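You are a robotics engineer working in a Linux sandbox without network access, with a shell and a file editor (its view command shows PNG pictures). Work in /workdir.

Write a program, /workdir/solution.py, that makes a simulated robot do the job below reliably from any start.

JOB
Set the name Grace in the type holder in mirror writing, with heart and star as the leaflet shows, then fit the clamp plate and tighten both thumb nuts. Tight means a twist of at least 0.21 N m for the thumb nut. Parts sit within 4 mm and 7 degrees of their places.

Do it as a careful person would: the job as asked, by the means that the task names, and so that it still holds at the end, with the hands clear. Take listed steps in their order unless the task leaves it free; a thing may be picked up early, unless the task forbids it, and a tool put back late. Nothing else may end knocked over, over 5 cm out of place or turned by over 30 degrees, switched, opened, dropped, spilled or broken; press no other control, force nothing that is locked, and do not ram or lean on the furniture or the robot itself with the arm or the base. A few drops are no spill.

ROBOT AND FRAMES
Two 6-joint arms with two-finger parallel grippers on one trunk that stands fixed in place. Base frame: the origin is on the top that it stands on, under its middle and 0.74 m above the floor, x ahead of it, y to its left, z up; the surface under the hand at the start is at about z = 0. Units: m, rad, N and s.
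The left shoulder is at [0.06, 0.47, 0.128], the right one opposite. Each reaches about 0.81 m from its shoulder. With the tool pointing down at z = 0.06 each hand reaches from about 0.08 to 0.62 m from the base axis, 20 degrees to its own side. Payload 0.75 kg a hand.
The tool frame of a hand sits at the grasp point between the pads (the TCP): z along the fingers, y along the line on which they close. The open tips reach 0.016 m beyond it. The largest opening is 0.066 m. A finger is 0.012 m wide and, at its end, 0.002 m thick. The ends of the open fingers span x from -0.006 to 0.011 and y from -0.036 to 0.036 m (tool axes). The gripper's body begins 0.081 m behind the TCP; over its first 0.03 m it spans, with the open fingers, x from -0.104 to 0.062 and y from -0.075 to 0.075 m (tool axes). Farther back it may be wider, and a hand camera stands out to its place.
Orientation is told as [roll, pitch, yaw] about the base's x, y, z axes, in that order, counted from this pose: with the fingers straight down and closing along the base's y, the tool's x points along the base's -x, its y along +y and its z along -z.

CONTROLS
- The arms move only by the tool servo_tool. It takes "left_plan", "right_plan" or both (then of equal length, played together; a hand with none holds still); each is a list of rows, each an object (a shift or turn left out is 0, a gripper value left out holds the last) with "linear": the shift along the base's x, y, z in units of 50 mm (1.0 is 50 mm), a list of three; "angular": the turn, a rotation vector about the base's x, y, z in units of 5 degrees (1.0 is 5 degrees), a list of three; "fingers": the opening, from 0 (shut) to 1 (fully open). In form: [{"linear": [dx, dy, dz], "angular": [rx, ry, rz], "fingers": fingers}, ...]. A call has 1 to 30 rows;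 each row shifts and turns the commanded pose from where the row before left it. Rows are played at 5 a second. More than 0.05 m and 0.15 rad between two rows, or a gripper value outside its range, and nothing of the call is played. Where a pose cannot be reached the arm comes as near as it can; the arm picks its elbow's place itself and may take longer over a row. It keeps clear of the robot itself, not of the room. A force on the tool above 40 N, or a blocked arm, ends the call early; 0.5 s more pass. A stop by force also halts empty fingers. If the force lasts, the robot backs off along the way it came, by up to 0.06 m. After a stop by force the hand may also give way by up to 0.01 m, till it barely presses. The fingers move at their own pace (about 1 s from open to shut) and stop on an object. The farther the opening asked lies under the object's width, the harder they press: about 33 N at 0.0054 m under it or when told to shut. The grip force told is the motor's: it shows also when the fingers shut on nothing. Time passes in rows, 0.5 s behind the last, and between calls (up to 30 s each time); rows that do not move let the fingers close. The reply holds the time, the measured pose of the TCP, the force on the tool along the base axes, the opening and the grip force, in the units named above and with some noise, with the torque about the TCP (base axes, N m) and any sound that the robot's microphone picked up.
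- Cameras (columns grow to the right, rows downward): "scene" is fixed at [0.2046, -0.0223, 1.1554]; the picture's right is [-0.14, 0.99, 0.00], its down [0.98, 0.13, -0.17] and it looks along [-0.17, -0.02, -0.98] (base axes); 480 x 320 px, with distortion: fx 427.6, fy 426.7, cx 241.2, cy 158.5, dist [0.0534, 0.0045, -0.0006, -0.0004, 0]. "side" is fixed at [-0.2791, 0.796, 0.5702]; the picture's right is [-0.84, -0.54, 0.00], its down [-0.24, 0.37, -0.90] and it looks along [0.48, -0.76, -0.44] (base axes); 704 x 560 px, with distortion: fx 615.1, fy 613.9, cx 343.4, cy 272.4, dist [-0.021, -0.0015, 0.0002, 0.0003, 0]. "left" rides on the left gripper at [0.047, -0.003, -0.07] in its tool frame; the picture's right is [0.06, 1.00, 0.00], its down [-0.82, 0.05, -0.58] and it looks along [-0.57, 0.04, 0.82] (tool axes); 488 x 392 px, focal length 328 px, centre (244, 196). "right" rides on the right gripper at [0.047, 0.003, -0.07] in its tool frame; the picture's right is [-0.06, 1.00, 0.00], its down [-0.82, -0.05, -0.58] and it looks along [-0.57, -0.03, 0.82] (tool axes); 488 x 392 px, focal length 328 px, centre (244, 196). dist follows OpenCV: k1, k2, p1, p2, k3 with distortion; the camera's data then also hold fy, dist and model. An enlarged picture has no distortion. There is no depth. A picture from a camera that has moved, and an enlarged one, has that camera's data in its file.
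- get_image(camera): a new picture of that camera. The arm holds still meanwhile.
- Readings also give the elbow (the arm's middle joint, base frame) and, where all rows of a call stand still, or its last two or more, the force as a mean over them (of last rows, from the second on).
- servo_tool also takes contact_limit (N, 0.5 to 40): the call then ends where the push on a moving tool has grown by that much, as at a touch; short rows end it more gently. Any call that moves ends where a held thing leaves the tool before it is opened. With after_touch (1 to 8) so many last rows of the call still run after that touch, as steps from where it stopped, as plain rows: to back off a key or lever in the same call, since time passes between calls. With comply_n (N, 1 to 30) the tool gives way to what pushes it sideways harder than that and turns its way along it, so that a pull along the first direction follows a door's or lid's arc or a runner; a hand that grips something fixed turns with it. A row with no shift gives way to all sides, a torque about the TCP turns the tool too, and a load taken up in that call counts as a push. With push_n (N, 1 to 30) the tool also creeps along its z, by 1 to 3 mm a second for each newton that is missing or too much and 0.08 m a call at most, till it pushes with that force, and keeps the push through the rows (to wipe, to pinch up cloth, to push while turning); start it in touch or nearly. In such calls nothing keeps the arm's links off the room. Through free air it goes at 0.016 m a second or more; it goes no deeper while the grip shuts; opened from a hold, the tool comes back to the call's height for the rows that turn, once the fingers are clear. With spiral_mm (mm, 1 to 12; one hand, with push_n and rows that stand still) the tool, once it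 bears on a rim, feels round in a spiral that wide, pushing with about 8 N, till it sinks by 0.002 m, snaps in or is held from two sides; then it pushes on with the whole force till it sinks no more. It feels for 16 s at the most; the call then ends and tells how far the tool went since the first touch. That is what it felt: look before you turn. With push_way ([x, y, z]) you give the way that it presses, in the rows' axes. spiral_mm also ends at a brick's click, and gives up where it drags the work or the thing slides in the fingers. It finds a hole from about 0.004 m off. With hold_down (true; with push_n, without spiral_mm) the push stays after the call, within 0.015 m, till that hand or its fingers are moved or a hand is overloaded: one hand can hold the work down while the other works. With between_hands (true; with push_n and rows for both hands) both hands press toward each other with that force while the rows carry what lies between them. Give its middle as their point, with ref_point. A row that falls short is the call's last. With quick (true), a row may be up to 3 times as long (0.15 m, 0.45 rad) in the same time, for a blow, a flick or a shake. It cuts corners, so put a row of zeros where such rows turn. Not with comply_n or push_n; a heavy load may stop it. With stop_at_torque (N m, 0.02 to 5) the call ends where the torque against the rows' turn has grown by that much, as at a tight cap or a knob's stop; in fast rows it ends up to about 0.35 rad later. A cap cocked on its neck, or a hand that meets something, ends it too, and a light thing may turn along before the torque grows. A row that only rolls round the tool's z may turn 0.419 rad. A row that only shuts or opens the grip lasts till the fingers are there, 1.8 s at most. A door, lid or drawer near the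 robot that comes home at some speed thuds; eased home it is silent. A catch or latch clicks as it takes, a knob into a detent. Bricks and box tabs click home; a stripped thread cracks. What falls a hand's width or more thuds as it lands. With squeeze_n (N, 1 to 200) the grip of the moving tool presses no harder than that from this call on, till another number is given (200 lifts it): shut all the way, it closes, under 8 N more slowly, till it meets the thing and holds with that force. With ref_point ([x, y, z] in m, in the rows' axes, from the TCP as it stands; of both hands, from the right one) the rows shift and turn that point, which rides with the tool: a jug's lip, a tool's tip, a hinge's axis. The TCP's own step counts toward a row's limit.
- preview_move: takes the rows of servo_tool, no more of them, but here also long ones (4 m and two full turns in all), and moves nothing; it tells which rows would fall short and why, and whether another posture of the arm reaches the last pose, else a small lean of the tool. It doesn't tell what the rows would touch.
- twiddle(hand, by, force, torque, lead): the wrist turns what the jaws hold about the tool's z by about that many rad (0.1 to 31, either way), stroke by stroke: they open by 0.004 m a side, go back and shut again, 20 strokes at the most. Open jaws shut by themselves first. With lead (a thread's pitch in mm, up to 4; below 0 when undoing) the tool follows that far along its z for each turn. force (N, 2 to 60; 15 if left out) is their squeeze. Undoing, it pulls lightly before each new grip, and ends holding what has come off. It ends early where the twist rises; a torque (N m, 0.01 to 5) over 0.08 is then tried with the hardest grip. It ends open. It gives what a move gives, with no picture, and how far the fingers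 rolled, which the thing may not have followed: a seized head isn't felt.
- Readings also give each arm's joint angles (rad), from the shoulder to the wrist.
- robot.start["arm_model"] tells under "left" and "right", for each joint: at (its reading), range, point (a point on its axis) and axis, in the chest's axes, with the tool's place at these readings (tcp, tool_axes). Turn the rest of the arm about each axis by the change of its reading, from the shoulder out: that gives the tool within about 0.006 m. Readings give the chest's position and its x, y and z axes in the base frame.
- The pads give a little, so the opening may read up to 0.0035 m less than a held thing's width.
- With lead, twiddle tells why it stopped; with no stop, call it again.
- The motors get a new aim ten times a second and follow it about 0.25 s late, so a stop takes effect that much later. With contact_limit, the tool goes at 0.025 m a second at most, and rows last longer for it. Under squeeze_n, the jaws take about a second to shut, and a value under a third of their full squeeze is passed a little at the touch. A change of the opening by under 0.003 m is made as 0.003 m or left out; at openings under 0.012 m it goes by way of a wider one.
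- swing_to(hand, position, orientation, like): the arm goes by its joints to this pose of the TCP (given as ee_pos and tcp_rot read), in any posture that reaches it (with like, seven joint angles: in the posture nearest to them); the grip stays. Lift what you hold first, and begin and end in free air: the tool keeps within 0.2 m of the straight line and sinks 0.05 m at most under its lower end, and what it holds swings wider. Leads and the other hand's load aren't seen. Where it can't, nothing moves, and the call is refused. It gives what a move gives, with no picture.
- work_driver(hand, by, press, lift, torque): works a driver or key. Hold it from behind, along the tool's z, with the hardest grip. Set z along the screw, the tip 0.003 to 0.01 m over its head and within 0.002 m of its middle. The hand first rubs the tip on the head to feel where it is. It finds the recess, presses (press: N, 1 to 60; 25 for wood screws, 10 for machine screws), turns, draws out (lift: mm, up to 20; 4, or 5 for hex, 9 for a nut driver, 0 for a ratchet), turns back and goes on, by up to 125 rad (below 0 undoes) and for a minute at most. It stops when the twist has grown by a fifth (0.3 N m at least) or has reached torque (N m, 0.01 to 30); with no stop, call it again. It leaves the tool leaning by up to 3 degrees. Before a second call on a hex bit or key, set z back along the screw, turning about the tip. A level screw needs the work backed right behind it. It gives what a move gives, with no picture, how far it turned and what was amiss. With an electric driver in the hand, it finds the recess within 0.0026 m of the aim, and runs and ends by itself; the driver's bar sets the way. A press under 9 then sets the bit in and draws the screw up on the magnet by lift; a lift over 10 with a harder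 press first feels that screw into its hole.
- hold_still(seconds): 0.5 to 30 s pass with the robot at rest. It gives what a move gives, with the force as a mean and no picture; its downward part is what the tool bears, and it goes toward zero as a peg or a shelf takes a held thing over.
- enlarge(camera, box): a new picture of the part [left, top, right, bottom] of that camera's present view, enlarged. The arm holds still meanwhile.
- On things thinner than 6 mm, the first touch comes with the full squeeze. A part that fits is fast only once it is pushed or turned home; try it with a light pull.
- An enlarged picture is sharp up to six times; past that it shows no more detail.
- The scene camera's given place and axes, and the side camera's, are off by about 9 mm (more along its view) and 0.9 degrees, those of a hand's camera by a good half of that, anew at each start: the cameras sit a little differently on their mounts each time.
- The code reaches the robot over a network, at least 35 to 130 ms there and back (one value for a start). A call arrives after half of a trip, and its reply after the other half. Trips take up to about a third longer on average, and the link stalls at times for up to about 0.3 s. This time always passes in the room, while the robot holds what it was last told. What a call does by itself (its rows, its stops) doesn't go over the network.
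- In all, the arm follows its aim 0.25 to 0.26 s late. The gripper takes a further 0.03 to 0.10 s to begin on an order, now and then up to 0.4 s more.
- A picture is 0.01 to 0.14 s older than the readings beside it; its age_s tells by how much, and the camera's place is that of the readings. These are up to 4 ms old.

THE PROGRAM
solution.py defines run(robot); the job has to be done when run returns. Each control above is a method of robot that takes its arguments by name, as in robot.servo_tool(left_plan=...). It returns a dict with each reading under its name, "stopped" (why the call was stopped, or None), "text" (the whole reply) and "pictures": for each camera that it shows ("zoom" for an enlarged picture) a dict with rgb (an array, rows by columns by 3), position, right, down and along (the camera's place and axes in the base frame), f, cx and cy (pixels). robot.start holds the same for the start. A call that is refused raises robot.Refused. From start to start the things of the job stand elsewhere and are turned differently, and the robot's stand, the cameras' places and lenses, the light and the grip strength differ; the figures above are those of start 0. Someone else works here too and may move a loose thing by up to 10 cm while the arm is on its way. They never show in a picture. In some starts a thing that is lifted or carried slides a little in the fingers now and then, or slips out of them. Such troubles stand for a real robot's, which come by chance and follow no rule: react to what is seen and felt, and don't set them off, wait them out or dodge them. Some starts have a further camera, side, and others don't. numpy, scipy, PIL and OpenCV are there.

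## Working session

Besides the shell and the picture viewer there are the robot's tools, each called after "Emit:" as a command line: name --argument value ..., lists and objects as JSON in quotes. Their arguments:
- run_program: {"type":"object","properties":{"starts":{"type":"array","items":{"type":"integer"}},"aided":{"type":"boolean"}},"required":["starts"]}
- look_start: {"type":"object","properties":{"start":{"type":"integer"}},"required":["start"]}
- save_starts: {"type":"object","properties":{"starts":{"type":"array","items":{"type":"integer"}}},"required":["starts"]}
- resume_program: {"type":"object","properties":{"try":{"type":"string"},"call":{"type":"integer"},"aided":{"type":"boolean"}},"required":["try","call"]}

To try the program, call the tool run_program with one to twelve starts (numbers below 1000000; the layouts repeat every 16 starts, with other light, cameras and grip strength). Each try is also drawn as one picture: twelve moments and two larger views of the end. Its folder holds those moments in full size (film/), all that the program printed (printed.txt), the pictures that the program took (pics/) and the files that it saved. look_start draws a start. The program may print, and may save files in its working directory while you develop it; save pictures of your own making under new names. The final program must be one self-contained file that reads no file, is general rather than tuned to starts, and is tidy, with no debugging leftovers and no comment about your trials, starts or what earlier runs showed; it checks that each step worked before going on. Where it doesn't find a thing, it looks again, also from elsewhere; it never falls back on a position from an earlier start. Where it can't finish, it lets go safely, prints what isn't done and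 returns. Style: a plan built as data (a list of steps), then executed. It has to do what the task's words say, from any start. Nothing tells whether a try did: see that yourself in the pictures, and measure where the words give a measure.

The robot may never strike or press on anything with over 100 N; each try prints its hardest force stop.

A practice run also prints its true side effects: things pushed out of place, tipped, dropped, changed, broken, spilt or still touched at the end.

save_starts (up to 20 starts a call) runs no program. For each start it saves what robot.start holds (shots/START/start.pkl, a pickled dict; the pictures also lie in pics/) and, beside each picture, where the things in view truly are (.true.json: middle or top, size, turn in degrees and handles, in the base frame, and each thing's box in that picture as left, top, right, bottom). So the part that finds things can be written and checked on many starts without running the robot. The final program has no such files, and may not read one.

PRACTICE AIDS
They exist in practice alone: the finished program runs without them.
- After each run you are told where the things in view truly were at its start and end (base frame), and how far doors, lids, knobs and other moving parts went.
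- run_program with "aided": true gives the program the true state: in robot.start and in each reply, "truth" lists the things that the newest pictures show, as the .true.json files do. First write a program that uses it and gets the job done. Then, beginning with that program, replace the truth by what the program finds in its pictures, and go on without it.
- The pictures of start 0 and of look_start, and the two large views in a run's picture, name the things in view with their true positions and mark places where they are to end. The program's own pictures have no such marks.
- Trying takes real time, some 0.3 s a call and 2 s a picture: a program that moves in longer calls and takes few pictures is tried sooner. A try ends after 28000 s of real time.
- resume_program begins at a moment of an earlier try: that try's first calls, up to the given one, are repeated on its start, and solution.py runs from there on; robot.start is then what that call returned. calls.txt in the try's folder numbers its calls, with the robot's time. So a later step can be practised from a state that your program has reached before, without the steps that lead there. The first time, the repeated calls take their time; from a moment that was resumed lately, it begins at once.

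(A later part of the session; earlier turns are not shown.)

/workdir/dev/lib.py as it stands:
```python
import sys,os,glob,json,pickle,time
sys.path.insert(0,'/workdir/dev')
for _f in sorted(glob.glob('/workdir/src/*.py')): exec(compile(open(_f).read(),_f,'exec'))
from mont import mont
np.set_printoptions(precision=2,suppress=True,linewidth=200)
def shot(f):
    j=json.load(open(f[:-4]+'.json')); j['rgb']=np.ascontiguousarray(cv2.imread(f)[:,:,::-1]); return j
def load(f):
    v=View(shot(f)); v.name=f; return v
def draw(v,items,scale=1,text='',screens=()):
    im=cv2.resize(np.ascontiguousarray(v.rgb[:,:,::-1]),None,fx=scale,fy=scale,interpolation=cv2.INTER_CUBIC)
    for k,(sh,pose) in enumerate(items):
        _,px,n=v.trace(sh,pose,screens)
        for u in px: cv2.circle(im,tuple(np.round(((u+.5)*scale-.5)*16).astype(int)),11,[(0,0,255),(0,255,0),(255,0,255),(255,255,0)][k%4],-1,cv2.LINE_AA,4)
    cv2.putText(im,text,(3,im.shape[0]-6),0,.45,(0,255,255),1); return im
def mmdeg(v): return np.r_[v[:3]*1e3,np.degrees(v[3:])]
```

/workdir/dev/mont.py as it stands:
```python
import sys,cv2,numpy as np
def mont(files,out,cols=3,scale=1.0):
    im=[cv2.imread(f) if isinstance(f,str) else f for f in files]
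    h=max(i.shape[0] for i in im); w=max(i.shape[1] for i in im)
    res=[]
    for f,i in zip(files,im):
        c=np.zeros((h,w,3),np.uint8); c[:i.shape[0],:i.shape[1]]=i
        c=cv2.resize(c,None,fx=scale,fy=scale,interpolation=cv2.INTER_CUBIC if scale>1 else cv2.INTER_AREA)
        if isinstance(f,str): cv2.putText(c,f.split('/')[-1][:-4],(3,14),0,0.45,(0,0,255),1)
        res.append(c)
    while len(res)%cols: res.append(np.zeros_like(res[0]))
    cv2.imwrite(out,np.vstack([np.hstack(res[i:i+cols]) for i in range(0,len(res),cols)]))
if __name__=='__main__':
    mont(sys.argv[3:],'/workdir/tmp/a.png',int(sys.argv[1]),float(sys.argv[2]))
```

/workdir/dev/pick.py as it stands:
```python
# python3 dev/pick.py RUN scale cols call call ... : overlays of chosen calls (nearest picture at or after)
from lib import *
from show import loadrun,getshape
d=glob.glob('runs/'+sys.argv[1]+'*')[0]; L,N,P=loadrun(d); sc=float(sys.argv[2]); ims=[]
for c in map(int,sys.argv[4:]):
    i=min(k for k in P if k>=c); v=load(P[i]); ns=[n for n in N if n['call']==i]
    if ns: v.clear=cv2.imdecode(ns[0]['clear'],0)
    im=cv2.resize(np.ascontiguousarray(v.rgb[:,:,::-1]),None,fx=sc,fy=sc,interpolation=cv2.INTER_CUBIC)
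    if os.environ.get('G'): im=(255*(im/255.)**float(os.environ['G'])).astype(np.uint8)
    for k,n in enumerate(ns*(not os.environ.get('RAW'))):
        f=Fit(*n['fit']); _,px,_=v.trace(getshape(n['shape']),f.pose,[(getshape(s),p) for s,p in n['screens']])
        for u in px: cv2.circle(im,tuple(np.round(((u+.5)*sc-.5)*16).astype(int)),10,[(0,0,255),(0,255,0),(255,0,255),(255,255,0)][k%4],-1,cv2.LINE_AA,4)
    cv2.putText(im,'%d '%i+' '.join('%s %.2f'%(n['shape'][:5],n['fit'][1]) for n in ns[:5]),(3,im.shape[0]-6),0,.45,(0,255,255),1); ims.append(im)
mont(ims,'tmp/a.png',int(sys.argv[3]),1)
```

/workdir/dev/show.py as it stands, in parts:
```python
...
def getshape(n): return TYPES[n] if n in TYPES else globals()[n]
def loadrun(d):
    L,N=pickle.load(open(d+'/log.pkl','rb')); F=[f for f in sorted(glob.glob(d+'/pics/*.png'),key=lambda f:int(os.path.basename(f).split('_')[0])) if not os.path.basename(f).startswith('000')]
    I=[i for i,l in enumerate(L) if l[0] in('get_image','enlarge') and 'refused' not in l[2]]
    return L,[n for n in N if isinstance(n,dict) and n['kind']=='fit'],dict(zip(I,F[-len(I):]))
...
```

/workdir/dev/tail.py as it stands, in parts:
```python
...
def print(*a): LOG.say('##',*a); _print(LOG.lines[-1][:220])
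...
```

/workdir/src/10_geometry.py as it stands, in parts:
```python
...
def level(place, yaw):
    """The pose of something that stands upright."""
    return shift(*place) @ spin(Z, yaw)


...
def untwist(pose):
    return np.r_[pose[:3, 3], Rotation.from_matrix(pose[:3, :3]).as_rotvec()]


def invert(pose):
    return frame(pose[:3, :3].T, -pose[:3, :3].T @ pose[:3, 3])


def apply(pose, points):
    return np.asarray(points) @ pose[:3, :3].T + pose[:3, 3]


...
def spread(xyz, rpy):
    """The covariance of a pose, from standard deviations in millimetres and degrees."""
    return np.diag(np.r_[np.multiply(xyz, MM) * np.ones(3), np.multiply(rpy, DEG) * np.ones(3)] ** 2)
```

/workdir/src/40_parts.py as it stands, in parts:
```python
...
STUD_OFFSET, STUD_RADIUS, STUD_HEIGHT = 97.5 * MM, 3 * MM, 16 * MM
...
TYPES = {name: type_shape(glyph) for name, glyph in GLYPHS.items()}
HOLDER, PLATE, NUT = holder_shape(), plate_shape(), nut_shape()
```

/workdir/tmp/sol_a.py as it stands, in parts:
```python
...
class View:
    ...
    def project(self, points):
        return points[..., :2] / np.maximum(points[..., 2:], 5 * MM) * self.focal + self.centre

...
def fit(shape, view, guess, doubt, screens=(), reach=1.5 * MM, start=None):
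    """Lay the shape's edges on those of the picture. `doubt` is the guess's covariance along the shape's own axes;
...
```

View /workdir/tmp/b.png

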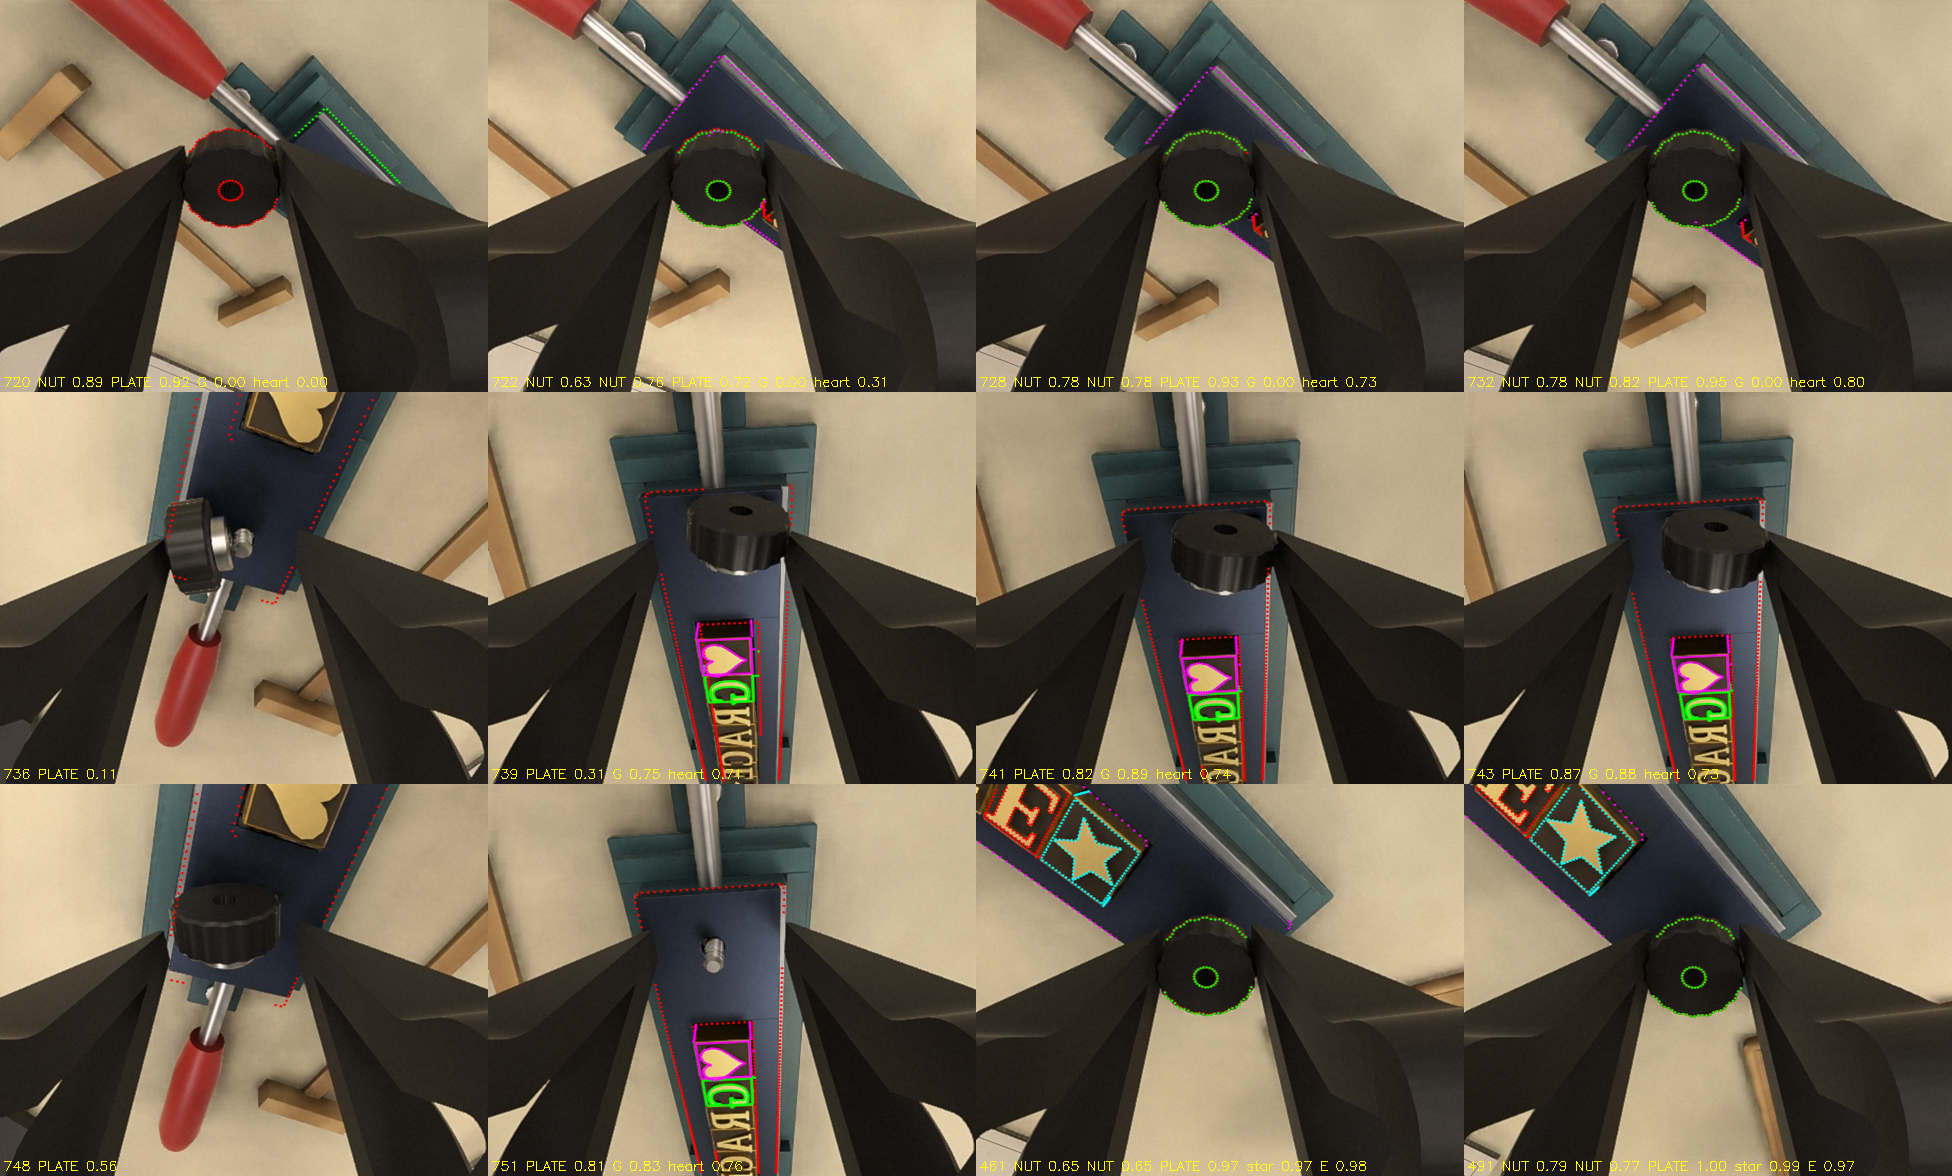

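View /workdir/tmp/a.png

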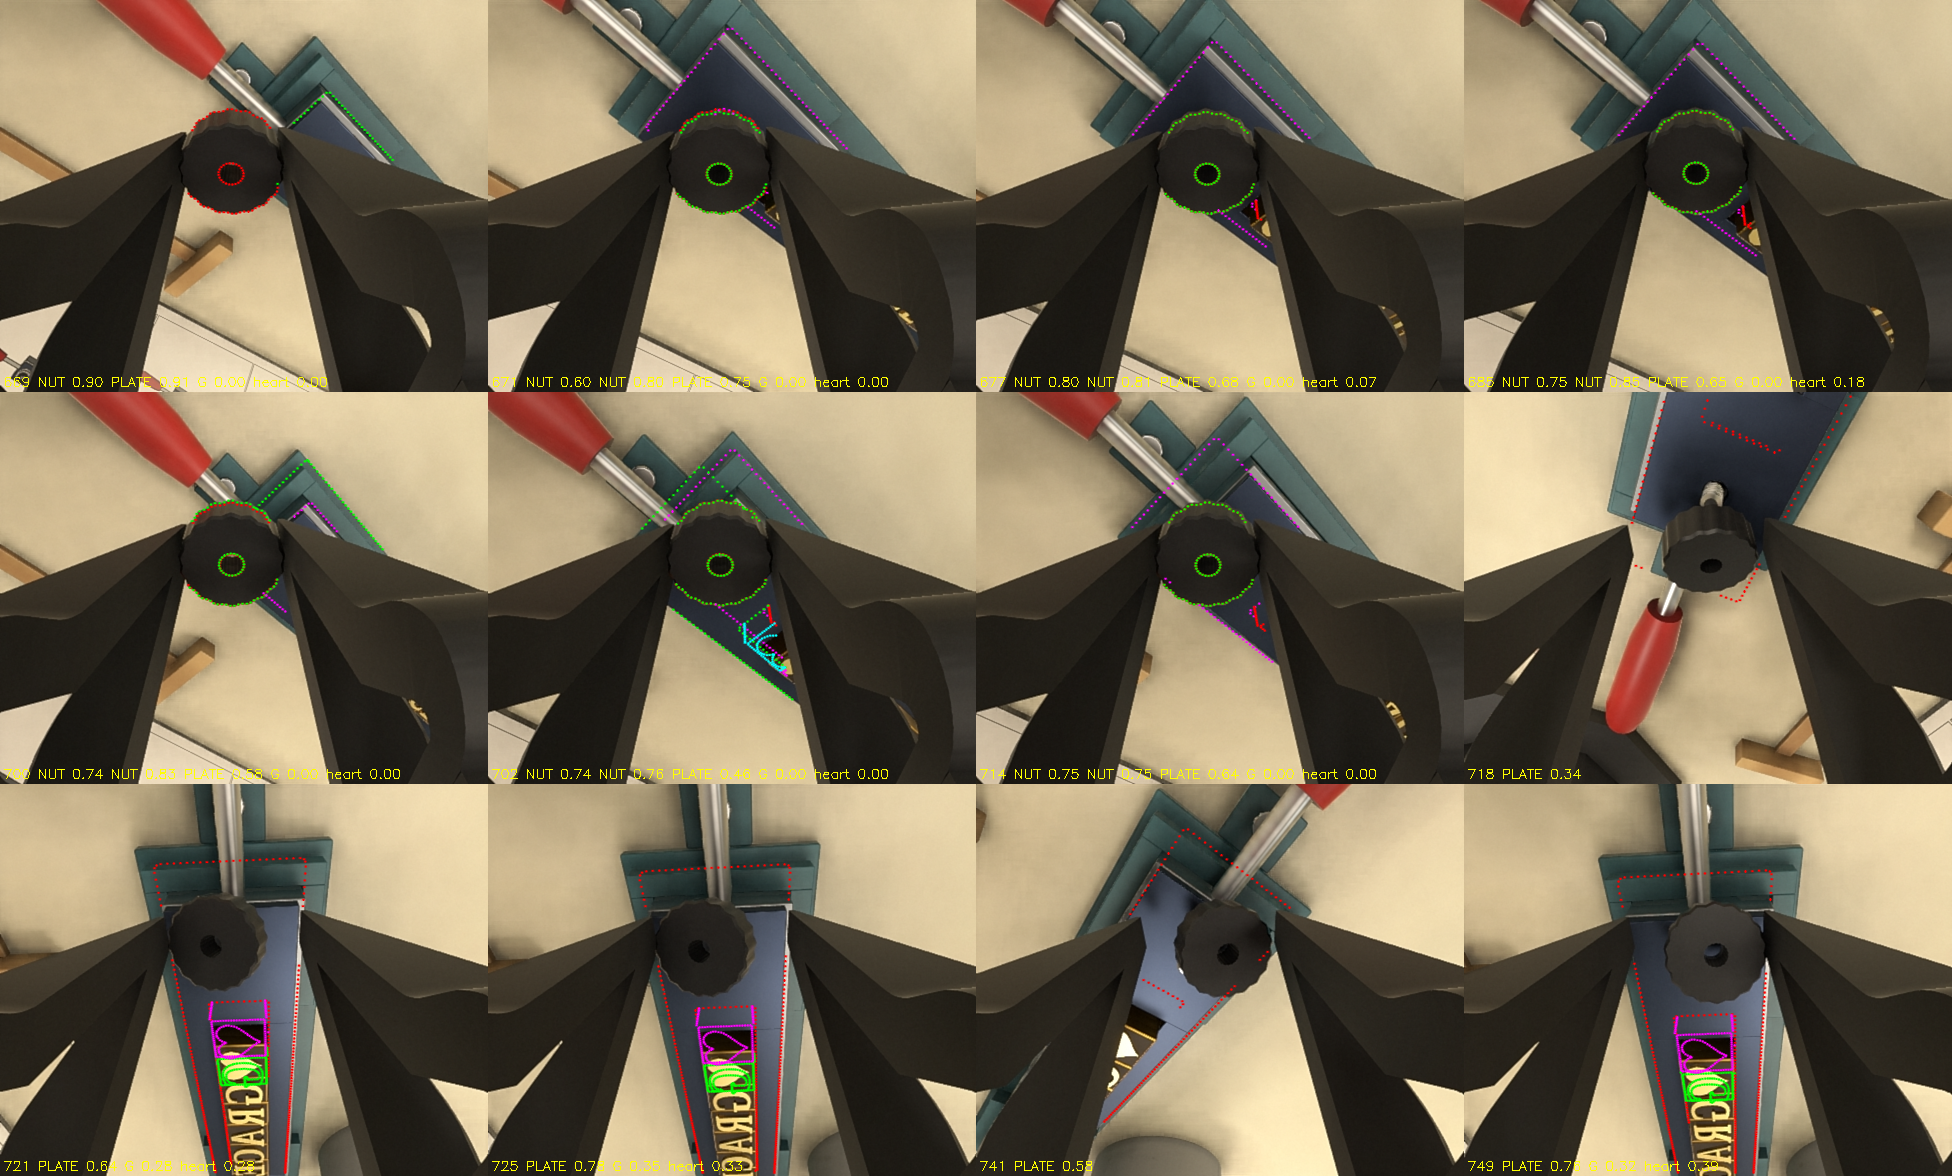

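```bash
cd /workdir; for s in 67 64; do grep -E "hover|check|STEP|##" runs/030_start$s/trace.txt | cut -c1-170 | head -48; echo; done; sed -n '/STEP set the type heart/,/STEP screw on the far/p' runs/030_start67/trace.txt | cut -c1-190;  sed -n '/STEP fit the clamp/,/roll/p' runs/030_start64/trace.txt | cut -c1-190
```

```text
0 t0 STEP find the hand cameras' places
4 t12 STEP set the type star
61 t70   hover st0.83 HO0.80 rowX []
79 t84   check star [-1.1  0.7 -0.6 -0.1 -0.1  0.1] st0.86
79 t84 STEP set the type E
113 t129   hover E0.88 HO0.78 st0.96 rowX [-54.4]
135 t145   check E [ 0.5  0.8 -0.9  0.  -0.1  0.2] E0.81
135 t145 STEP set the type C
169 t189   hover C0.86 HO0.84 st0.97 E0.00 rowX [-54.2 -36.2]
185 t202   check C [ 0.3  0.5 -0.8  0.1 -0.1  0.1] C0.81
185 t202 STEP set the type A
217 t247   hover A0.84 HO0.82 E0.91 C0.00 rowX [-54.1 -36.3 -20.2]
239 t263   check A [ 0.3  0.9 -0.6  0.1  0.1  0.1] A0.81
239 t263 STEP set the type R
271 t308   hover R0.90 HO0.84 C0.94 A0.00 rowX [-54.1 -36.3 -20.3  -2.5]
289 t322   check R [ 0.4  0.8 -0.9 -0.1 -0.   0.1] R0.80
289 t322 STEP set the type G
327 t369   hover G0.90 HO0.85 A0.94 R0.00 rowX [-54.2 -36.4 -20.5  -2.7  15.7]
345 t383   check G [ 0.1  0.6 -0.8 -0.2 -0.1  0.1] G0.80
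345 t383 STEP measure the gap that is left
347 t388   hover st0.78 E0.73 C0.75 A0.75 R0.80 G0.83 HO0.94 rowX [-55.  -37.2 -21.4  -3.7  14.5  32.7]
349 t390   hover st0.98 E0.71 C0.71 A0.57 R0.70 G0.80 HO0.94 rowX [-55.  -37.2 -21.4  -3.6  14.5  32.7]
349 t390 STEP set the type heart
383 t435   hover he0.83 HO0.86 R0.94 G0.00 rowX [-55.3 -37.6 -21.7  -4.   14.1  32.3]
401 t450   check heart [-0.3  0.9 -1.3 -0.2  2.9 -0.1] he0.68
401 t450 STEP measure the row
403 t454   hover st0.88 E0.69 C0.75 A0.74 R0.77 G0.80 he0.74 HO0.95 rowX [-55.  -37.2 -21.4  -3.7  14.5  32.5  52.2]
405 t456   hover st0.88 E0.75 C0.76 A0.55 R0.65 G0.76 he0.71 HO0.95 rowX [-54.9 -37.1 -21.2  -3.6  14.6  32.6  52.3]
405 t456 STEP fit the clamp plate
419 t473   hover PL0.93 st0.90 E0.89 C0.81 A0.91 R0.87 rowX [-54.8 -37.1 -21.2  -3.6  14.6  32.6  52.3]
435 t485   check plate [ 0.1  0.9  0.6 -0.2 -0.2  0. ] PL0.94
435 t485 STEP screw on the far nut
447 t498   hover NU0.57 NU0.64 PL0.85 st0.86 E0.93 rowX [-54.9 -37.1 -21.2  -3.6  14.6  32.6  52.3]
690 t761 STEP screw on the near nut
720 t808   hover NU0.89 PL0.92 G0.00 he0.00 rowX [-54.8 -36.8 -21.   -3.4  14.8  32.7  52.4]
753 t843 ## screw on the near nut: near nut is not on its stud
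864 t930 ## screw on the near nut: cannot find near nut
974 t1021 ## screw on the near nut: cannot find near nut
1084 t1113 ## screw on the near nut: cannot find near nut
1194 t1209 ## screw on the near nut: cannot find near nut
1194 t1209 STEP clear the hands
1196 t1220 ## Not done: screw on the near nut; tighten the far nut; tighten the near nut

0 t0 STEP find the hand cameras' places
4 t9 STEP set the type star
56 t59 ## set the type star: star is not where it was
102 t109   hover st0.84 HO0.85 rowX []
118 t122   check star [-1.1  0.7 -0.8  0.  -0.   0. ] st0.85
118 t122 STEP set the type E
156 t169   hover E0.89 HO0.77 st0.96 rowX [-54.4]
174 t183   check E [ 0.6  0.7 -1.2 -0.1  0.   0.3] E0.80
174 t183 STEP set the type C
212 t230   hover C0.88 HO0.86 st0.99 E0.00 rowX [-54.1 -36.1]
230 t244   check C [ 0.6  0.7 -1.  -0.   0.1  0.1] C0.79
230 t244 STEP set the type A
270 t292   hover A0.83 HO0.85 E0.88 C0.67 rowX [-53.9 -36.  -19.8]
290 t308   check A [ 0.3  0.7 -1.2  0.   0.1  0.2] A0.81
290 t308 STEP set the type R
328 t357   hover R0.88 HO0.89 C0.88 A0.89 rowX [-53.9 -36.1 -19.9  -2. ]
352 t375   check R [ 0.5  0.5 -1.1  0.  -0.1  0.1] R0.82
352 t375 STEP set the type G
390 t422   hover G0.85 HO0.89 A0.46 R0.00 rowX [-53.9 -36.1 -20.   -2.3  16.3]
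406 t435   check G [-2.   0.7 -1.4  0.1 -0.1  0.2] G0.86
406 t435 STEP measure the gap that is left
408 t440   hover st0.91 E0.67 C0.65 A0.76 R0.76 G0.76 HO0.93 rowX [-54.8 -36.9 -20.9  -3.4  15.2  32. ]
410 t442   hover st0.87 E0.72 C0.69 A0.71 R0.63 G0.76 HO0.91 rowX [-54.8 -37.  -20.9  -3.5  15.1  32.1]
410 t442 STEP set the type heart
452 t494   hover he0.77 he0.77 HO0.88 R0.94 G0.87 rowX [-55.  -37.2 -21.1  -3.7  14.9  31.9]
472 t509   check heart [-1.3  0.7 -1.1  0.   2.8  0. ] he0.72
472 t509 STEP measure the row
474 t514   hover st0.94 E0.67 C0.64 A0.74 R0.81 G0.75 he0.79 HO0.91 rowX [-54.8 -37.  -20.9  -3.5  14.9  32.1  50.6]
476 t516   hover st0.88 E0.78 C0.71 A0.66 R0.70 G0.73 he0.76 HO0.95 rowX [-54.8 -36.9 -20.9  -3.5  14.9  32.2  50.8]
476 t516 STEP fit the clamp plate
489 t542   hover PL0.84 st0.85 E0.84 C0.84 A0.89 R0.79 rowX [-54.8 -36.9 -20.9  -3.5  15.   32.2  50.8]
511 t558   check plate [ 0.2  1.   0.2 -0.1 -0.2 -0.1] PL0.95
511 t558 STEP screw on the far nut
527 t579   hover NU0.74 NU0.74 PL0.86 st0.75 E0.86 rowX [-54.8 -36.9 -20.9  -3.6  15.1  32.3  50.9]
655 t743 STEP screw on the near nut
669 t758   hover NU0.90 PL0.91 G0.00 he0.00 rowX [-54.6 -36.7 -20.7  -3.4  15.2  32.4  51. ]
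695 t777 ## screw on the near nut: the right hand does not come to rest over holder
700 t783   hover NU0.74 NU0.83 PL0.58 G0.00 he0.00 PL0.96 G0.00 he0.00 rowX [-54.6 -36.7 -20.7  -3.4  15.2  32.4  51. ]
1049 t1230 ## screw on the near nut: near nut does not get tight
1056 t1238   hover PL0.87 G0.30 he0.36 rowX [-54.6 -36.7 -20.7  -3.4  15.3  32.4  51. ]
1088 t1281 ## screw on the near nut: near nut is not on its stud
1122 t1318 ## screw on the near nut: near nut is not where it was
1155 t1352 ## screw on the near nut: near nut is not where it was
1155 t1352 STEP clear the hands
1157 t1357 ## Not done: screw on the near nut; tighten the far nut; tighten the near nut

349 t390 STEP set the type heart
349 t390   pick right heart False [  0.   0.   0.   0. 180.   0.] 0.0322
355 t400   go l heart [ 1.   0.  44.8] miss [ 1.6  0.2  2.2 -0.  -0.3 -0.1] F [0.0, -1.3, -1.5] he0.75
357 t401   go l heart [ 1.   0.  28.3] miss [-0.2 -0.4  1.7  0.3 -0.1 -0.1] F [0.3, -0.2, -0.8] he0.81
359 t403   go l heart [ 1.   0.  28.3] miss [-0.8 -0.3  0.1 -0.1  0.1 -0.2] F [-1.6, 0.8, -1.2] he0.82
362 t405   pick left heart True [ -0.3   0.  -28.3  -0.1  -0.    0. ] 0.0203
371 t420   put_down left
376 t427   go r heart [-1.  -0.  44.8] miss [-0.5  1.6 -0.4  0.   0.  -0.1] F [-0.2, -1.4, -1.0] he0.75
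378 t429   go r heart [-1.  -0.  28.3] miss [-0.2  0.  -0.1  0.1 -0.1 -0.3] F [0.0, 1.2, 0.5] he0.75
381 t431   pick right heart True [ -1.2  -0.  -28.   -0.1  -0.5 179.9] 0.0203
383 t435   hover he0.83 HO0.86 R0.94 G0.00 rowX [-55.3 -37.6 -21.7  -4.   14.1  32.3]
385 t437   go r holder [58.  0. 21.] miss [-0.7  1.2  2.4  0.3  0.5 -0.1] F [0.1, 1.5, -1.4] he0.78 he0.78 HO0.83 R0.93 G0.00
387 t439   go r holder [56.  0.  7.] miss [ 1.6  0.2  0.8  0.3 -0.2 -0.2] F [0.2, 0.8, -0.9] he0.79 he0.79 HO0.72 R0.94 G0.93
389 t440   go r holder [52.  0.  2.] miss [ 2.1  0.1  0.2  0.3 -0.3 -0.5] F [-1.6, -2.6, -2.0] he0.78 he0.78 HO0.81 R0.92 G0.94
391 t441   go r holder [52.  0.  2.] miss [-0.   0.6  0.2  0.2  0.  -0. ] F [-0.7, 1.0, -1.0] he0.78 he0.78 HO0.73 R0.95 G0.94
393 t443   go r holder [52.   0.  -4.7] miss [-0.1  0.2 -0.5  0.   0.1  0. ] F [1.3, 1.8, -0.8] he0.58 he0.62 HO0.80 R0.94 G0.94
395 t445   go r holder [52.  0. -9.] miss [-3.2  0.3  1.2 -0.1  7.1  0.2] F [1.2, 0.2, -1.0] he0.65 he0.81 HO0.84 R0.94 G0.94
397 t447   go r holder [48.4  1.5 -8. ] miss [ 1.1 -0.8 -1.1 -0.6 -0.1 -0.1] F [-1.8, -3.5, 3.5] he0.76 he0.82 HO0.74 R0.90 G0.94
401 t450   check heart [-0.3  0.9 -1.3 -0.2  2.9 -0.1] he0.68
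401 t450 STEP measure the row
403 t454   hover st0.88 E0.69 C0.75 A0.74 R0.77 G0.80 he0.74 HO0.95 rowX [-55.  -37.2 -21.4  -3.7  14.5  32.5  52.2]
405 t456   hover st0.88 E0.75 C0.76 A0.55 R0.65 G0.76 he0.71 HO0.95 rowX [-54.9 -37.1 -21.2  -3.6  14.6  32.6  52.3]
405 t456 STEP fit the clamp plate
410 t464   go r plate [ 2.  -0.5 27. ] miss [-1.1  4.2  0.8 -5.   0.1  0.4] F [0.1, -0.3, -1.4] PL0.91
412 t465   go r plate [ 2.  -0.5 27. ] miss [-1.8  2.1 -1.4 -0.1  0.4 -0.1] F [-2.1, -0.8, -1.3] PL0.84
414 t467   go r plate [ 2.  -0.5 17.5] miss [-0.8  0.6 -0.6 -0.1  0.1  0. ] F [0.0, 0.9, -0.3] PL0.82
417 t470   pick right plate True [ -1.2  -0.  -16.9   0.5  -0.   -0. ] 0.0437
419 t473   hover PL0.93 st0.90 E0.89 C0.81 A0.91 R0.87 rowX [-54.8 -37.1 -21.2  -3.6  14.6  32.6  52.3]
421 t474   go r holder [ 0.  0. 22.] miss [ 0.1 -0.2 -0.9  0.6  0.1  0.2] F [-1.3, -0.6, -3.2] PL0.86 st0.82 E0.83 C0.92 A0.91 R0.86
423 t476   go r holder [ 0.  0. 18.] miss [ 0.9  0.3 -0.2  0.2 -0.2 -0.3] F [-1.1, -0.4, -2.8] PL0.88 st0.91 E0.91 C0.89 A0.94 R0.91
425 t477   go r holder [ 0.  0. 18.] miss [-0.5  0.1  0.1  0.2  0.1 -0. ] F [-0.9, -1.3, -4.0] PL0.86 st0.89 E0.93 C0.90 A0.93 R0.93
427 t478   go r holder [ 0.   0.  12.6] miss [ 0.2 -0.1 -1.2  0.3 -0.3 -0.1] F [-0.7, -1.8, -3.4] PL0.81 st0.68 E0.86 C0.87 A0.88 R0.83
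429 t480   go r holder [0.  1.5 7. ] miss [ 0.2 -0.4 -0.6 -0.5 -0.2  0. ] F [-0.2, -0.3, -3.2] PL0.91 st0.76 E0.94 C0.92 A0.94 R0.90
431 t482   go r holder [0. 1. 1.] miss [-0.   0.  -0.2  0.2 -0.3  0. ] F [0.3, -0.8, 0.4] PL0.89 st0.84 E0.96 C0.94 A0.93 R0.89
435 t485   check plate [ 0.1  0.9  0.6 -0.2 -0.2  0. ] PL0.94
435 t485 STEP screw on the far nut
476 t516 STEP fit the clamp plate
482 t530   go r plate [-2.  -0.1 26.8] miss [-1.4 -0.7 -2.7 -0.6 -0.4  0.2] F [-1.2, 2.0, -0.2] PL0.91
484 t532   go r plate [-2.  -0.1 17.3] miss [-0.3  1.1 -0.4 -0.4 -0.2  0.2] F [-0.2, -2.0, 6.3] PL0.92
487 t535   pick right plate True [ -2.4  -0.  -17.   -0.4   0.4 179.9] 0.0437
489 t542   hover PL0.84 st0.85 E0.84 C0.84 A0.89 R0.79 rowX [-54.8 -36.9 -20.9  -3.5  15.   32.2  50.8]
491 t543   go r holder [ 0.  0. 22.] miss [-2.4  0.4  1.4  0.   0.4  0.1] F [0.5, -0.3, -3.8] PL0.87 st0.92 E0.91 C0.89 A0.93 R0.82
493 t544   go r holder [ 0.  0. 22.] miss [-1.9  0.4  1.2 -0.1  0.4  0. ] F [-0.7, -0.4, -3.1] PL0.86 st0.96 E0.87 C0.88 A0.93 R0.81
495 t546   go r holder [ 0.  0. 18.] miss [-1.5  0.8  1.1  0.2  0.1  0. ] F [-0.7, -0.5, -2.8] PL0.81 st0.95 E0.92 C0.89 A0.92 R0.82
497 t547   go r holder [ 0.  0. 18.] miss [-1.4  0.6  0.8  0.1  0.2  0. ] F [0.2, -1.3, -3.4] PL0.82 st0.98 E0.93 C0.93 A0.93 R0.84
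499 t548   go r holder [ 0.  0. 18.] miss [-1.1  0.6  0.8  0.1  0.1  0. ] F [1.1, 1.2, -2.5] PL0.82 st0.96 E0.90 C0.85 A0.94 R0.84
501 t550   go r holder [ 0.  0. 18.] miss [-0.2  0.6  0.9  0.  -0.1  0.1] F [-0.1, -2.4, -3.4] PL0.83 st0.95 E0.89 C0.91 A0.95 R0.84
503 t551   go r holder [ 0.   0.  12.6] miss [ 0.3  0.3 -1.2  0.  -0.3  0.1] F [-0.8, -1.3, -3.1] PL0.89 st0.72 E0.87 C0.86 A0.84 R0.75
505 t553   go r holder [0.  1.5 7. ] miss [ 0.2 -0.4 -1.5 -1.  -0.5  0. ] F [-0.6, -1.6, -3.3] PL0.90 st0.73 E0.92 C0.90 A0.93 R0.86
507 t554   go r holder [0. 1. 1.] miss [-0.4 -0.1 -0.9 -0.1 -0.3 -0. ] F [-1.6, -1.4, -4.4] PL0.95 st0.82 E0.93 C0.90 A0.94 R0.86
511 t558   check plate [ 0.2  1.   0.2 -0.1 -0.2 -0.1] PL0.95
511 t558 STEP screw on the far nut
516 t565   go r far nut [ 0.3  0.4 37.8] miss [-1.6  0.1 -3.2 -0.1  0.5  0.2] F [0.1, 1.7, 0.4] NU0.88
518 t567   go r far nut [ 0.3  0.4 37.8] miss [ 0.6  0.3  0.9  0.  -0.1  0.3] F [0.3, -1.0, 0.2] NU0.85
520 t568   go r far nut [ 0.3  0.4 19.8] miss [-0.3 -0.7 -2.7 -0.2  0.6  0.2] F [-0.7, 2.1, -1.3] NU0.90
522 t570   go r far nut [ 0.3  0.4 19.8] miss [ 1.1 -0.1  1.3  0.1 -0.2  0.2] F [0.7, 0.2, -0.6] NU0.82
525 t572   pick right far nut True [ -1.    0.1 -21.1   0.1   0.8 -60.5] 0.0262
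527 t579   hover NU0.74 NU0.74 PL0.86 st0.75 E0.86 rowX [-54.8 -36.9 -20.9  -3.6  15.1  32.3  50.9]
529 t582   go r holder [-97.5   0.   24. ] miss [-0.5  1.5  0.3 -0.  -0.2 -0.1] F [-0.5, -2.2, -1.3] NU0.73 NU0.74 PL0.70 st0.98 E0.98
531 t583   go r holder [-97.5   0.   18. ] miss [-0.5  1.6  0.5  0.3 -0.  -0.3] F [-0.6, -0.3, 0.2] NU0.72 NU0.69 PL0.81 st0.98 E1.00
533 t584   go r holder [-97.5   0.   18. ] miss [-0.4  0.3  0.2  0.  -0.   0.1] F [-1.0, -0.7, 0.1] NU0.72 NU0.74 PL0.87 st0.99 E1.00
535 t586   go r holder [-97.5   0.   12.6] miss [-0.8  0.3  0.7 -0.2  0.3 -0. ] F [-0.4, 4.0, 0.2] NU0.72 NU0.72 PL0.84 st0.99 E0.94
537 t588   go r holder [-97.5   0.    8.7] miss [-1.4  0.   1.9 -0.1 -0.  -0. ] F [-1.9, 1.6, -3.8] NU0.73 NU0.72 PL0.83 st0.96 E0.98
538 t589   roll 8 T -0.02 F [0.0, -2.3, -1.1] pos [111.4  -8.   53.7] [ 3.1 -2.1] 0.0262
```

```bash
cd /workdir; python3 dev/pick.py 030_start67 2 2 403 405; cp tmp/a.png tmp/b.png; python3 dev/pick.py 028 2 2 141 143; python3 -c "
import cv2,numpy as np
cv2.imwrite('tmp/a.png',np.vstack([cv2.imread('tmp/b.png')[:560],cv2.imread('tmp/a.png')[:560]]))"; python3 dev/show.py 030_start67 347 349 2>&1 | head -20; python3 dev/pick.py 030_start67 2 2 403 405; cp tmp/a.png tmp/b.png; python3 dev/pick.py 028 2 2 141 143; python3 -c "
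import cv2,numpy as np
cv2.imwrite('tmp/a.png',np.vstack([cv2.imread('tmp/b.png')[:560],cv2.imread('tmp/a.png')[:560]]))"
```

```text
347 star 0.78 154 [-4.72 -5.11 -0.28 -0.45  0.48  0.08] sig [2.6 2.8 1.  0.5 0.5 0.3] 0.0
347 E 0.73 166 [-0.    0.12 -0.13 -0.03 -0.02  0.04] sig [0.3 0.3 0.8 0.5 0.5 0.4] 0.0
347 C 0.75 150 [-0.08  0.14 -0.24 -0.01  0.05  0.03] sig [0.3 0.3 0.7 0.5 0.4 0.4] 0.0
347 A 0.75 166 [-0.11  0.12 -0.28  0.02  0.05  0.05] sig [0.3 0.3 0.6 0.5 0.4 0.3] 0.0
347 R 0.8 175 [ 0.01  0.08 -0.05  0.02  0.02  0.02] sig [0.3 0.3 0.6 0.5 0.5 0.3] 0.0
347 G 0.83 176 [ 0.11  0.22  0.27 -0.01  0.09  0.18] sig [0.3 0.3 0.8 0.6 0.6 0.6] 0.0
347 HOLDER 0.94 405 [ 0.82 -0.13  0.37 -0.2  -0.11  0.04] sig [1.5 0.2 0.7 0.4 0.3 0.2] 0.0
349 star 0.98 155 [-0.34 -0.38 -0.13 -0.03 -0.03  0.01] sig [0.5 0.6 0.6 0.4 0.3 0.3] 0.0
349 E 0.71 155 [-0.14  0.03 -0.11  0.01 -0.04 -0.01] sig [0.3 0.3 0.5 0.4 0.4 0.3] 0.0
349 C 0.71 130 [-0.08  0.05 -0.1  -0.02 -0.04 -0.  ] sig [0.2 0.2 0.5 0.4 0.4 0.3] 0.0
349 A 0.57 146 [-0.12  0.01 -0.14  0.03 -0.06 -0.03] sig [0.2 0.2 0.4 0.4 0.3 0.3] 0.0
349 R 0.7 170 [-0.14  0.04 -0.19  0.05 -0.02 -0.03] sig [0.2 0.2 0.4 0.4 0.4 0.3] 0.0
349 G 0.8 175 [-0.13  0.12 -0.19  0.04 -0.02 -0.04] sig [0.2 0.3 0.5 0.5 0.5 0.5] 0.0
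349 HOLDER 0.94 428 [ 0.15 -0.03 -0.05 -0.07 -0.07 -0.03] sig [0.3 0.2 0.4 0.3 0.3 0.2] 0.0
```

View /workdir/tmp/a.png

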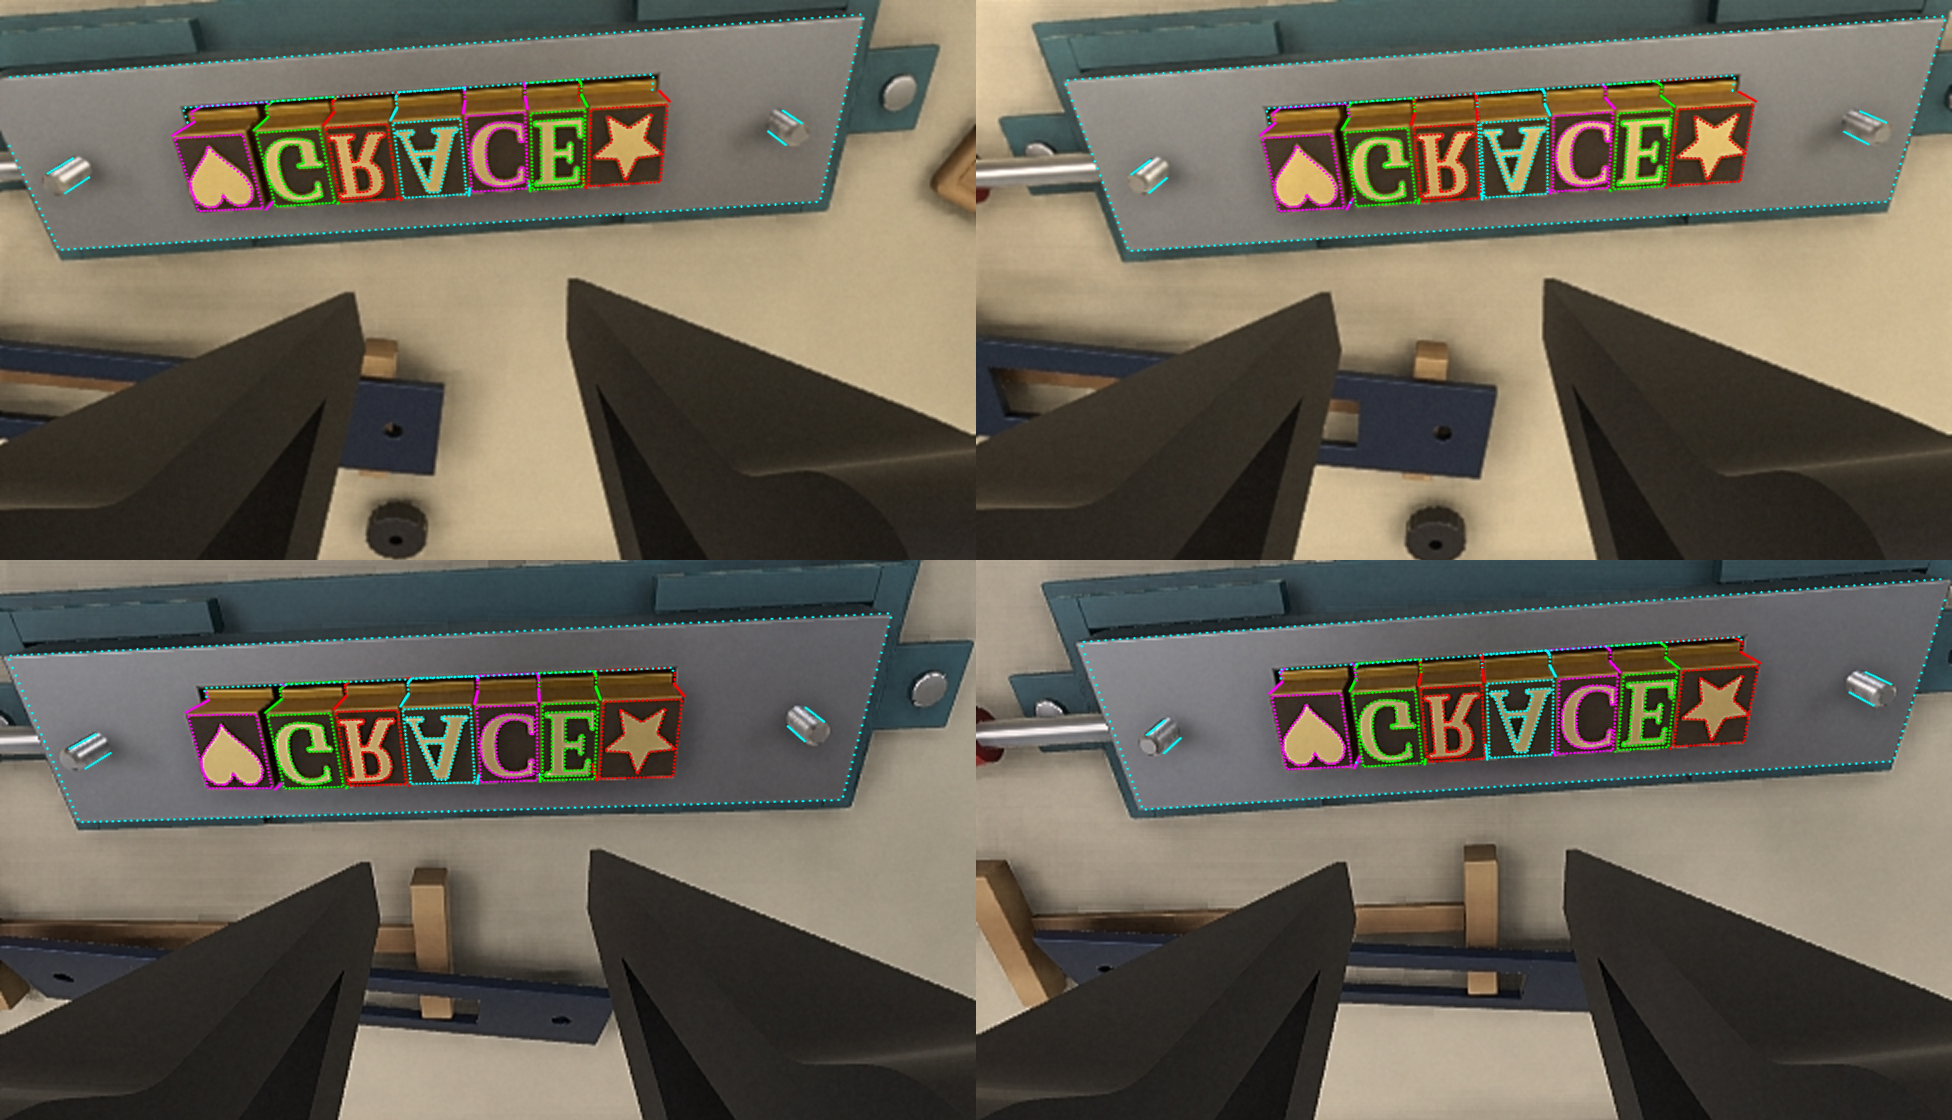

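```bash
cd /workdir; cat > dev/h2.py <<'E'
from lib import *
from show import loadrun,getshape
for run,calls in (('028',(141,143)),('030_start67',(347,349,403,405)),('030_start64',(408,410,474,476))):
    L,N,P=loadrun(glob.glob('runs/'+run+'*')[0])
    for c in calls:
        ns=[n for n in N if n['call']==c]; v=load(P[c]); v.clear=cv2.imdecode(ns[0]['clear'],0)
        sc=lambda n:[(getshape(s),p) for s,p in n['screens']]
        h=[n for n in ns if n['shape']=='HOLDER'][0]; H=fit(HOLDER,v,h['fit'][0],spread(5,2),sc(h)).pose
        print(run,c,'holder free-logged',mmdeg(untwist(invert(h['fit'][0])@H)))
        o=[];o2=[]
        for n in ns:
            if n['shape'] not in TYPES: continue
            g=invert(H)@n['fit'][0]; g=level((g[0,3],g[1,3],-8e-3),0)
            f=fit(TYPES[n['shape']],v,H@g,spread((2,2,.1),(.1,.1,1)),sc(n)); o.append((invert(H)@f.pose)[0,3]*1e3)
            f=fit(TYPES[n['shape']],v,H@g,spread((2,2,.1),(.1,4,1)),sc(n)); o2.append(mmdeg(untwist(invert(H)@f.pose))[[0,4]])
        print('   X',np.round(o,1),'| free pitch X',np.round(o2,1)[:,0],'pitch',np.round(o2,1)[:,1])
E
python3 dev/h2.py
```

```text
028 141 holder free-logged [-0.06 -0.11  0.64 -0.78 -0.37 -0.1 ]
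   X [-53.8 -35.7 -19.8  -2.   16.1  33.9  54.4] | free pitch X [-53.8 -35.1 -20.4  -2.8  15.3  33.5  53.7] pitch [-0.1 -1.6  1.5  2.1  2.1  1.   1.9]
028 143 holder free-logged [ 0.34 -0.2   0.99 -0.84 -0.27 -0.09]
   X [-54.3 -36.2 -20.2  -2.5  15.5  33.3  53.9] | free pitch X [-54.1 -35.8 -19.5  -1.8  15.7  32.8  53.4] pitch [-0.4 -1.  -1.9 -1.7 -0.3  1.1  1.4]
030_start67 347 holder free-logged [-0.15 -0.06  0.38 -0.76 -0.27 -0.07]
   X [-54.8 -36.8 -21.1  -3.3  14.8  32.5] | free pitch X [-54.5 -36.2 -21.5  -4.2  14.2  32.2] pitch [-1.1 -1.5  1.2  2.2  1.6  0.8]
030_start67 349 holder free-logged [ 0.03  0.05 -0.14 -0.49 -0.15 -0.05]
   X [-55.1 -37.1 -21.2  -3.3  14.7  32.4] | free pitch X [-54.5 -37.6 -20.4  -2.2  13.8  32.3] pitch [-1.7  1.2 -2.  -3.   2.   0.4]
030_start67 403 holder free-logged [-1.11  0.14 -0.38 -0.28 -0.91 -0.27]
   X [-54.  -35.8 -19.9  -2.1  16.   33.8  54.6] | free pitch X [-53.9 -35.1 -20.3  -3.2  15.2  33.5  54. ] pitch [-0.5 -1.9  1.1  2.8  2.3  0.9  1.7]
030_start67 405 holder free-logged [-0.52  0.02  0.09 -0.59 -0.6  -0.18]
   X [-54.5 -36.4 -20.4  -2.6  15.4  33.1  53.9] | free pitch X [-54.2 -36.3 -20.   -1.6  16.2  32.9  53.5] pitch [-0.8 -0.2 -1.  -2.7 -1.9  0.7  1.3]
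030_start64 408 holder free-logged [ 0.27  0.05 -0.11  0.08  0.32  0.11]
   X [-55.  -37.  -21.2  -3.5  14.6  32.4] | free pitch X [-55.4 -36.1 -21.9  -4.6  14.2  32. ] pitch [ 1.  -2.4  1.9  2.9  1.2  1. ]
030_start64 410 holder free-logged [ 0.49  0.14 -0.62  0.49  0.39  0.12]
   X [-55.3 -37.4 -21.4  -3.6  14.3  32.1] | free pitch X [-54.8 -37.7 -20.8  -2.4  15.5  31.8] pitch [-1.4  0.9 -1.6 -3.3 -2.8  0.7]
030_start64 474 holder free-logged [-1.3   0.34 -1.11  0.65 -0.8  -0.26]
   X [-53.7 -35.4 -19.3  -1.5  16.6  34.4  53.6] | free pitch X [-53.6 -34.6 -18.6  -3.   15.9  33.9  52.9] pitch [-0.2 -1.8 -1.8  3.7  1.9  1.4  1.9]
030_start64 476 holder free-logged [-0.28  0.21 -0.57 -0.12 -0.34 -0.09]
   X [-54.6 -36.5 -20.5  -2.7  15.3  33.1  52.4] | free pitch X [-54.4 -36.7 -19.9  -2.3  14.4  32.3  52. ] pitch [-0.6  0.5 -1.6 -1.2  2.2  1.9  1.3]
```

```bash
cd /workdir; cat > dev/h3.py <<'E'
from lib import *
from show import loadrun,getshape
ims=[]
for run,c,x in (('030_start67',751,1),('030_start67',736,1),('030_start64',718,1),('030_start67',447,-1),('030_start64',527,-1),('028',432,-1),('028',450,-1),('030_start67',403,1),('030_start67',403,-1),('030_start67',435,-1)):
    L,N,P=loadrun(glob.glob('runs/'+run+'*')[0]); c=min(k for k in P if k>=c)
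    n=[n for n in N if n['call']==c and n['shape'] in('PLATE','HOLDER')][0]; v=load(P[c]); u=v.project(apply(n['fit'][0],np.array([x*STUD_OFFSET,0,11e-3])))
    if run=='030_start64' and c==718: u=np.array([250,100.])
    im=cv2.getRectSubPix(np.ascontiguousarray(v.rgb[:,:,::-1]),(64,64),tuple(map(float,u))); im=cv2.resize(im,None,fx=6,fy=6,interpolation=cv2.INTER_CUBIC); cv2.putText(im,'%s %d'%(run,c),(3,14),0,.5,(0,255,255),1); ims.append(im)
mont(ims,'tmp/a.png',5,1)
E
python3 dev/h3.py
```

```text
(no output)
```

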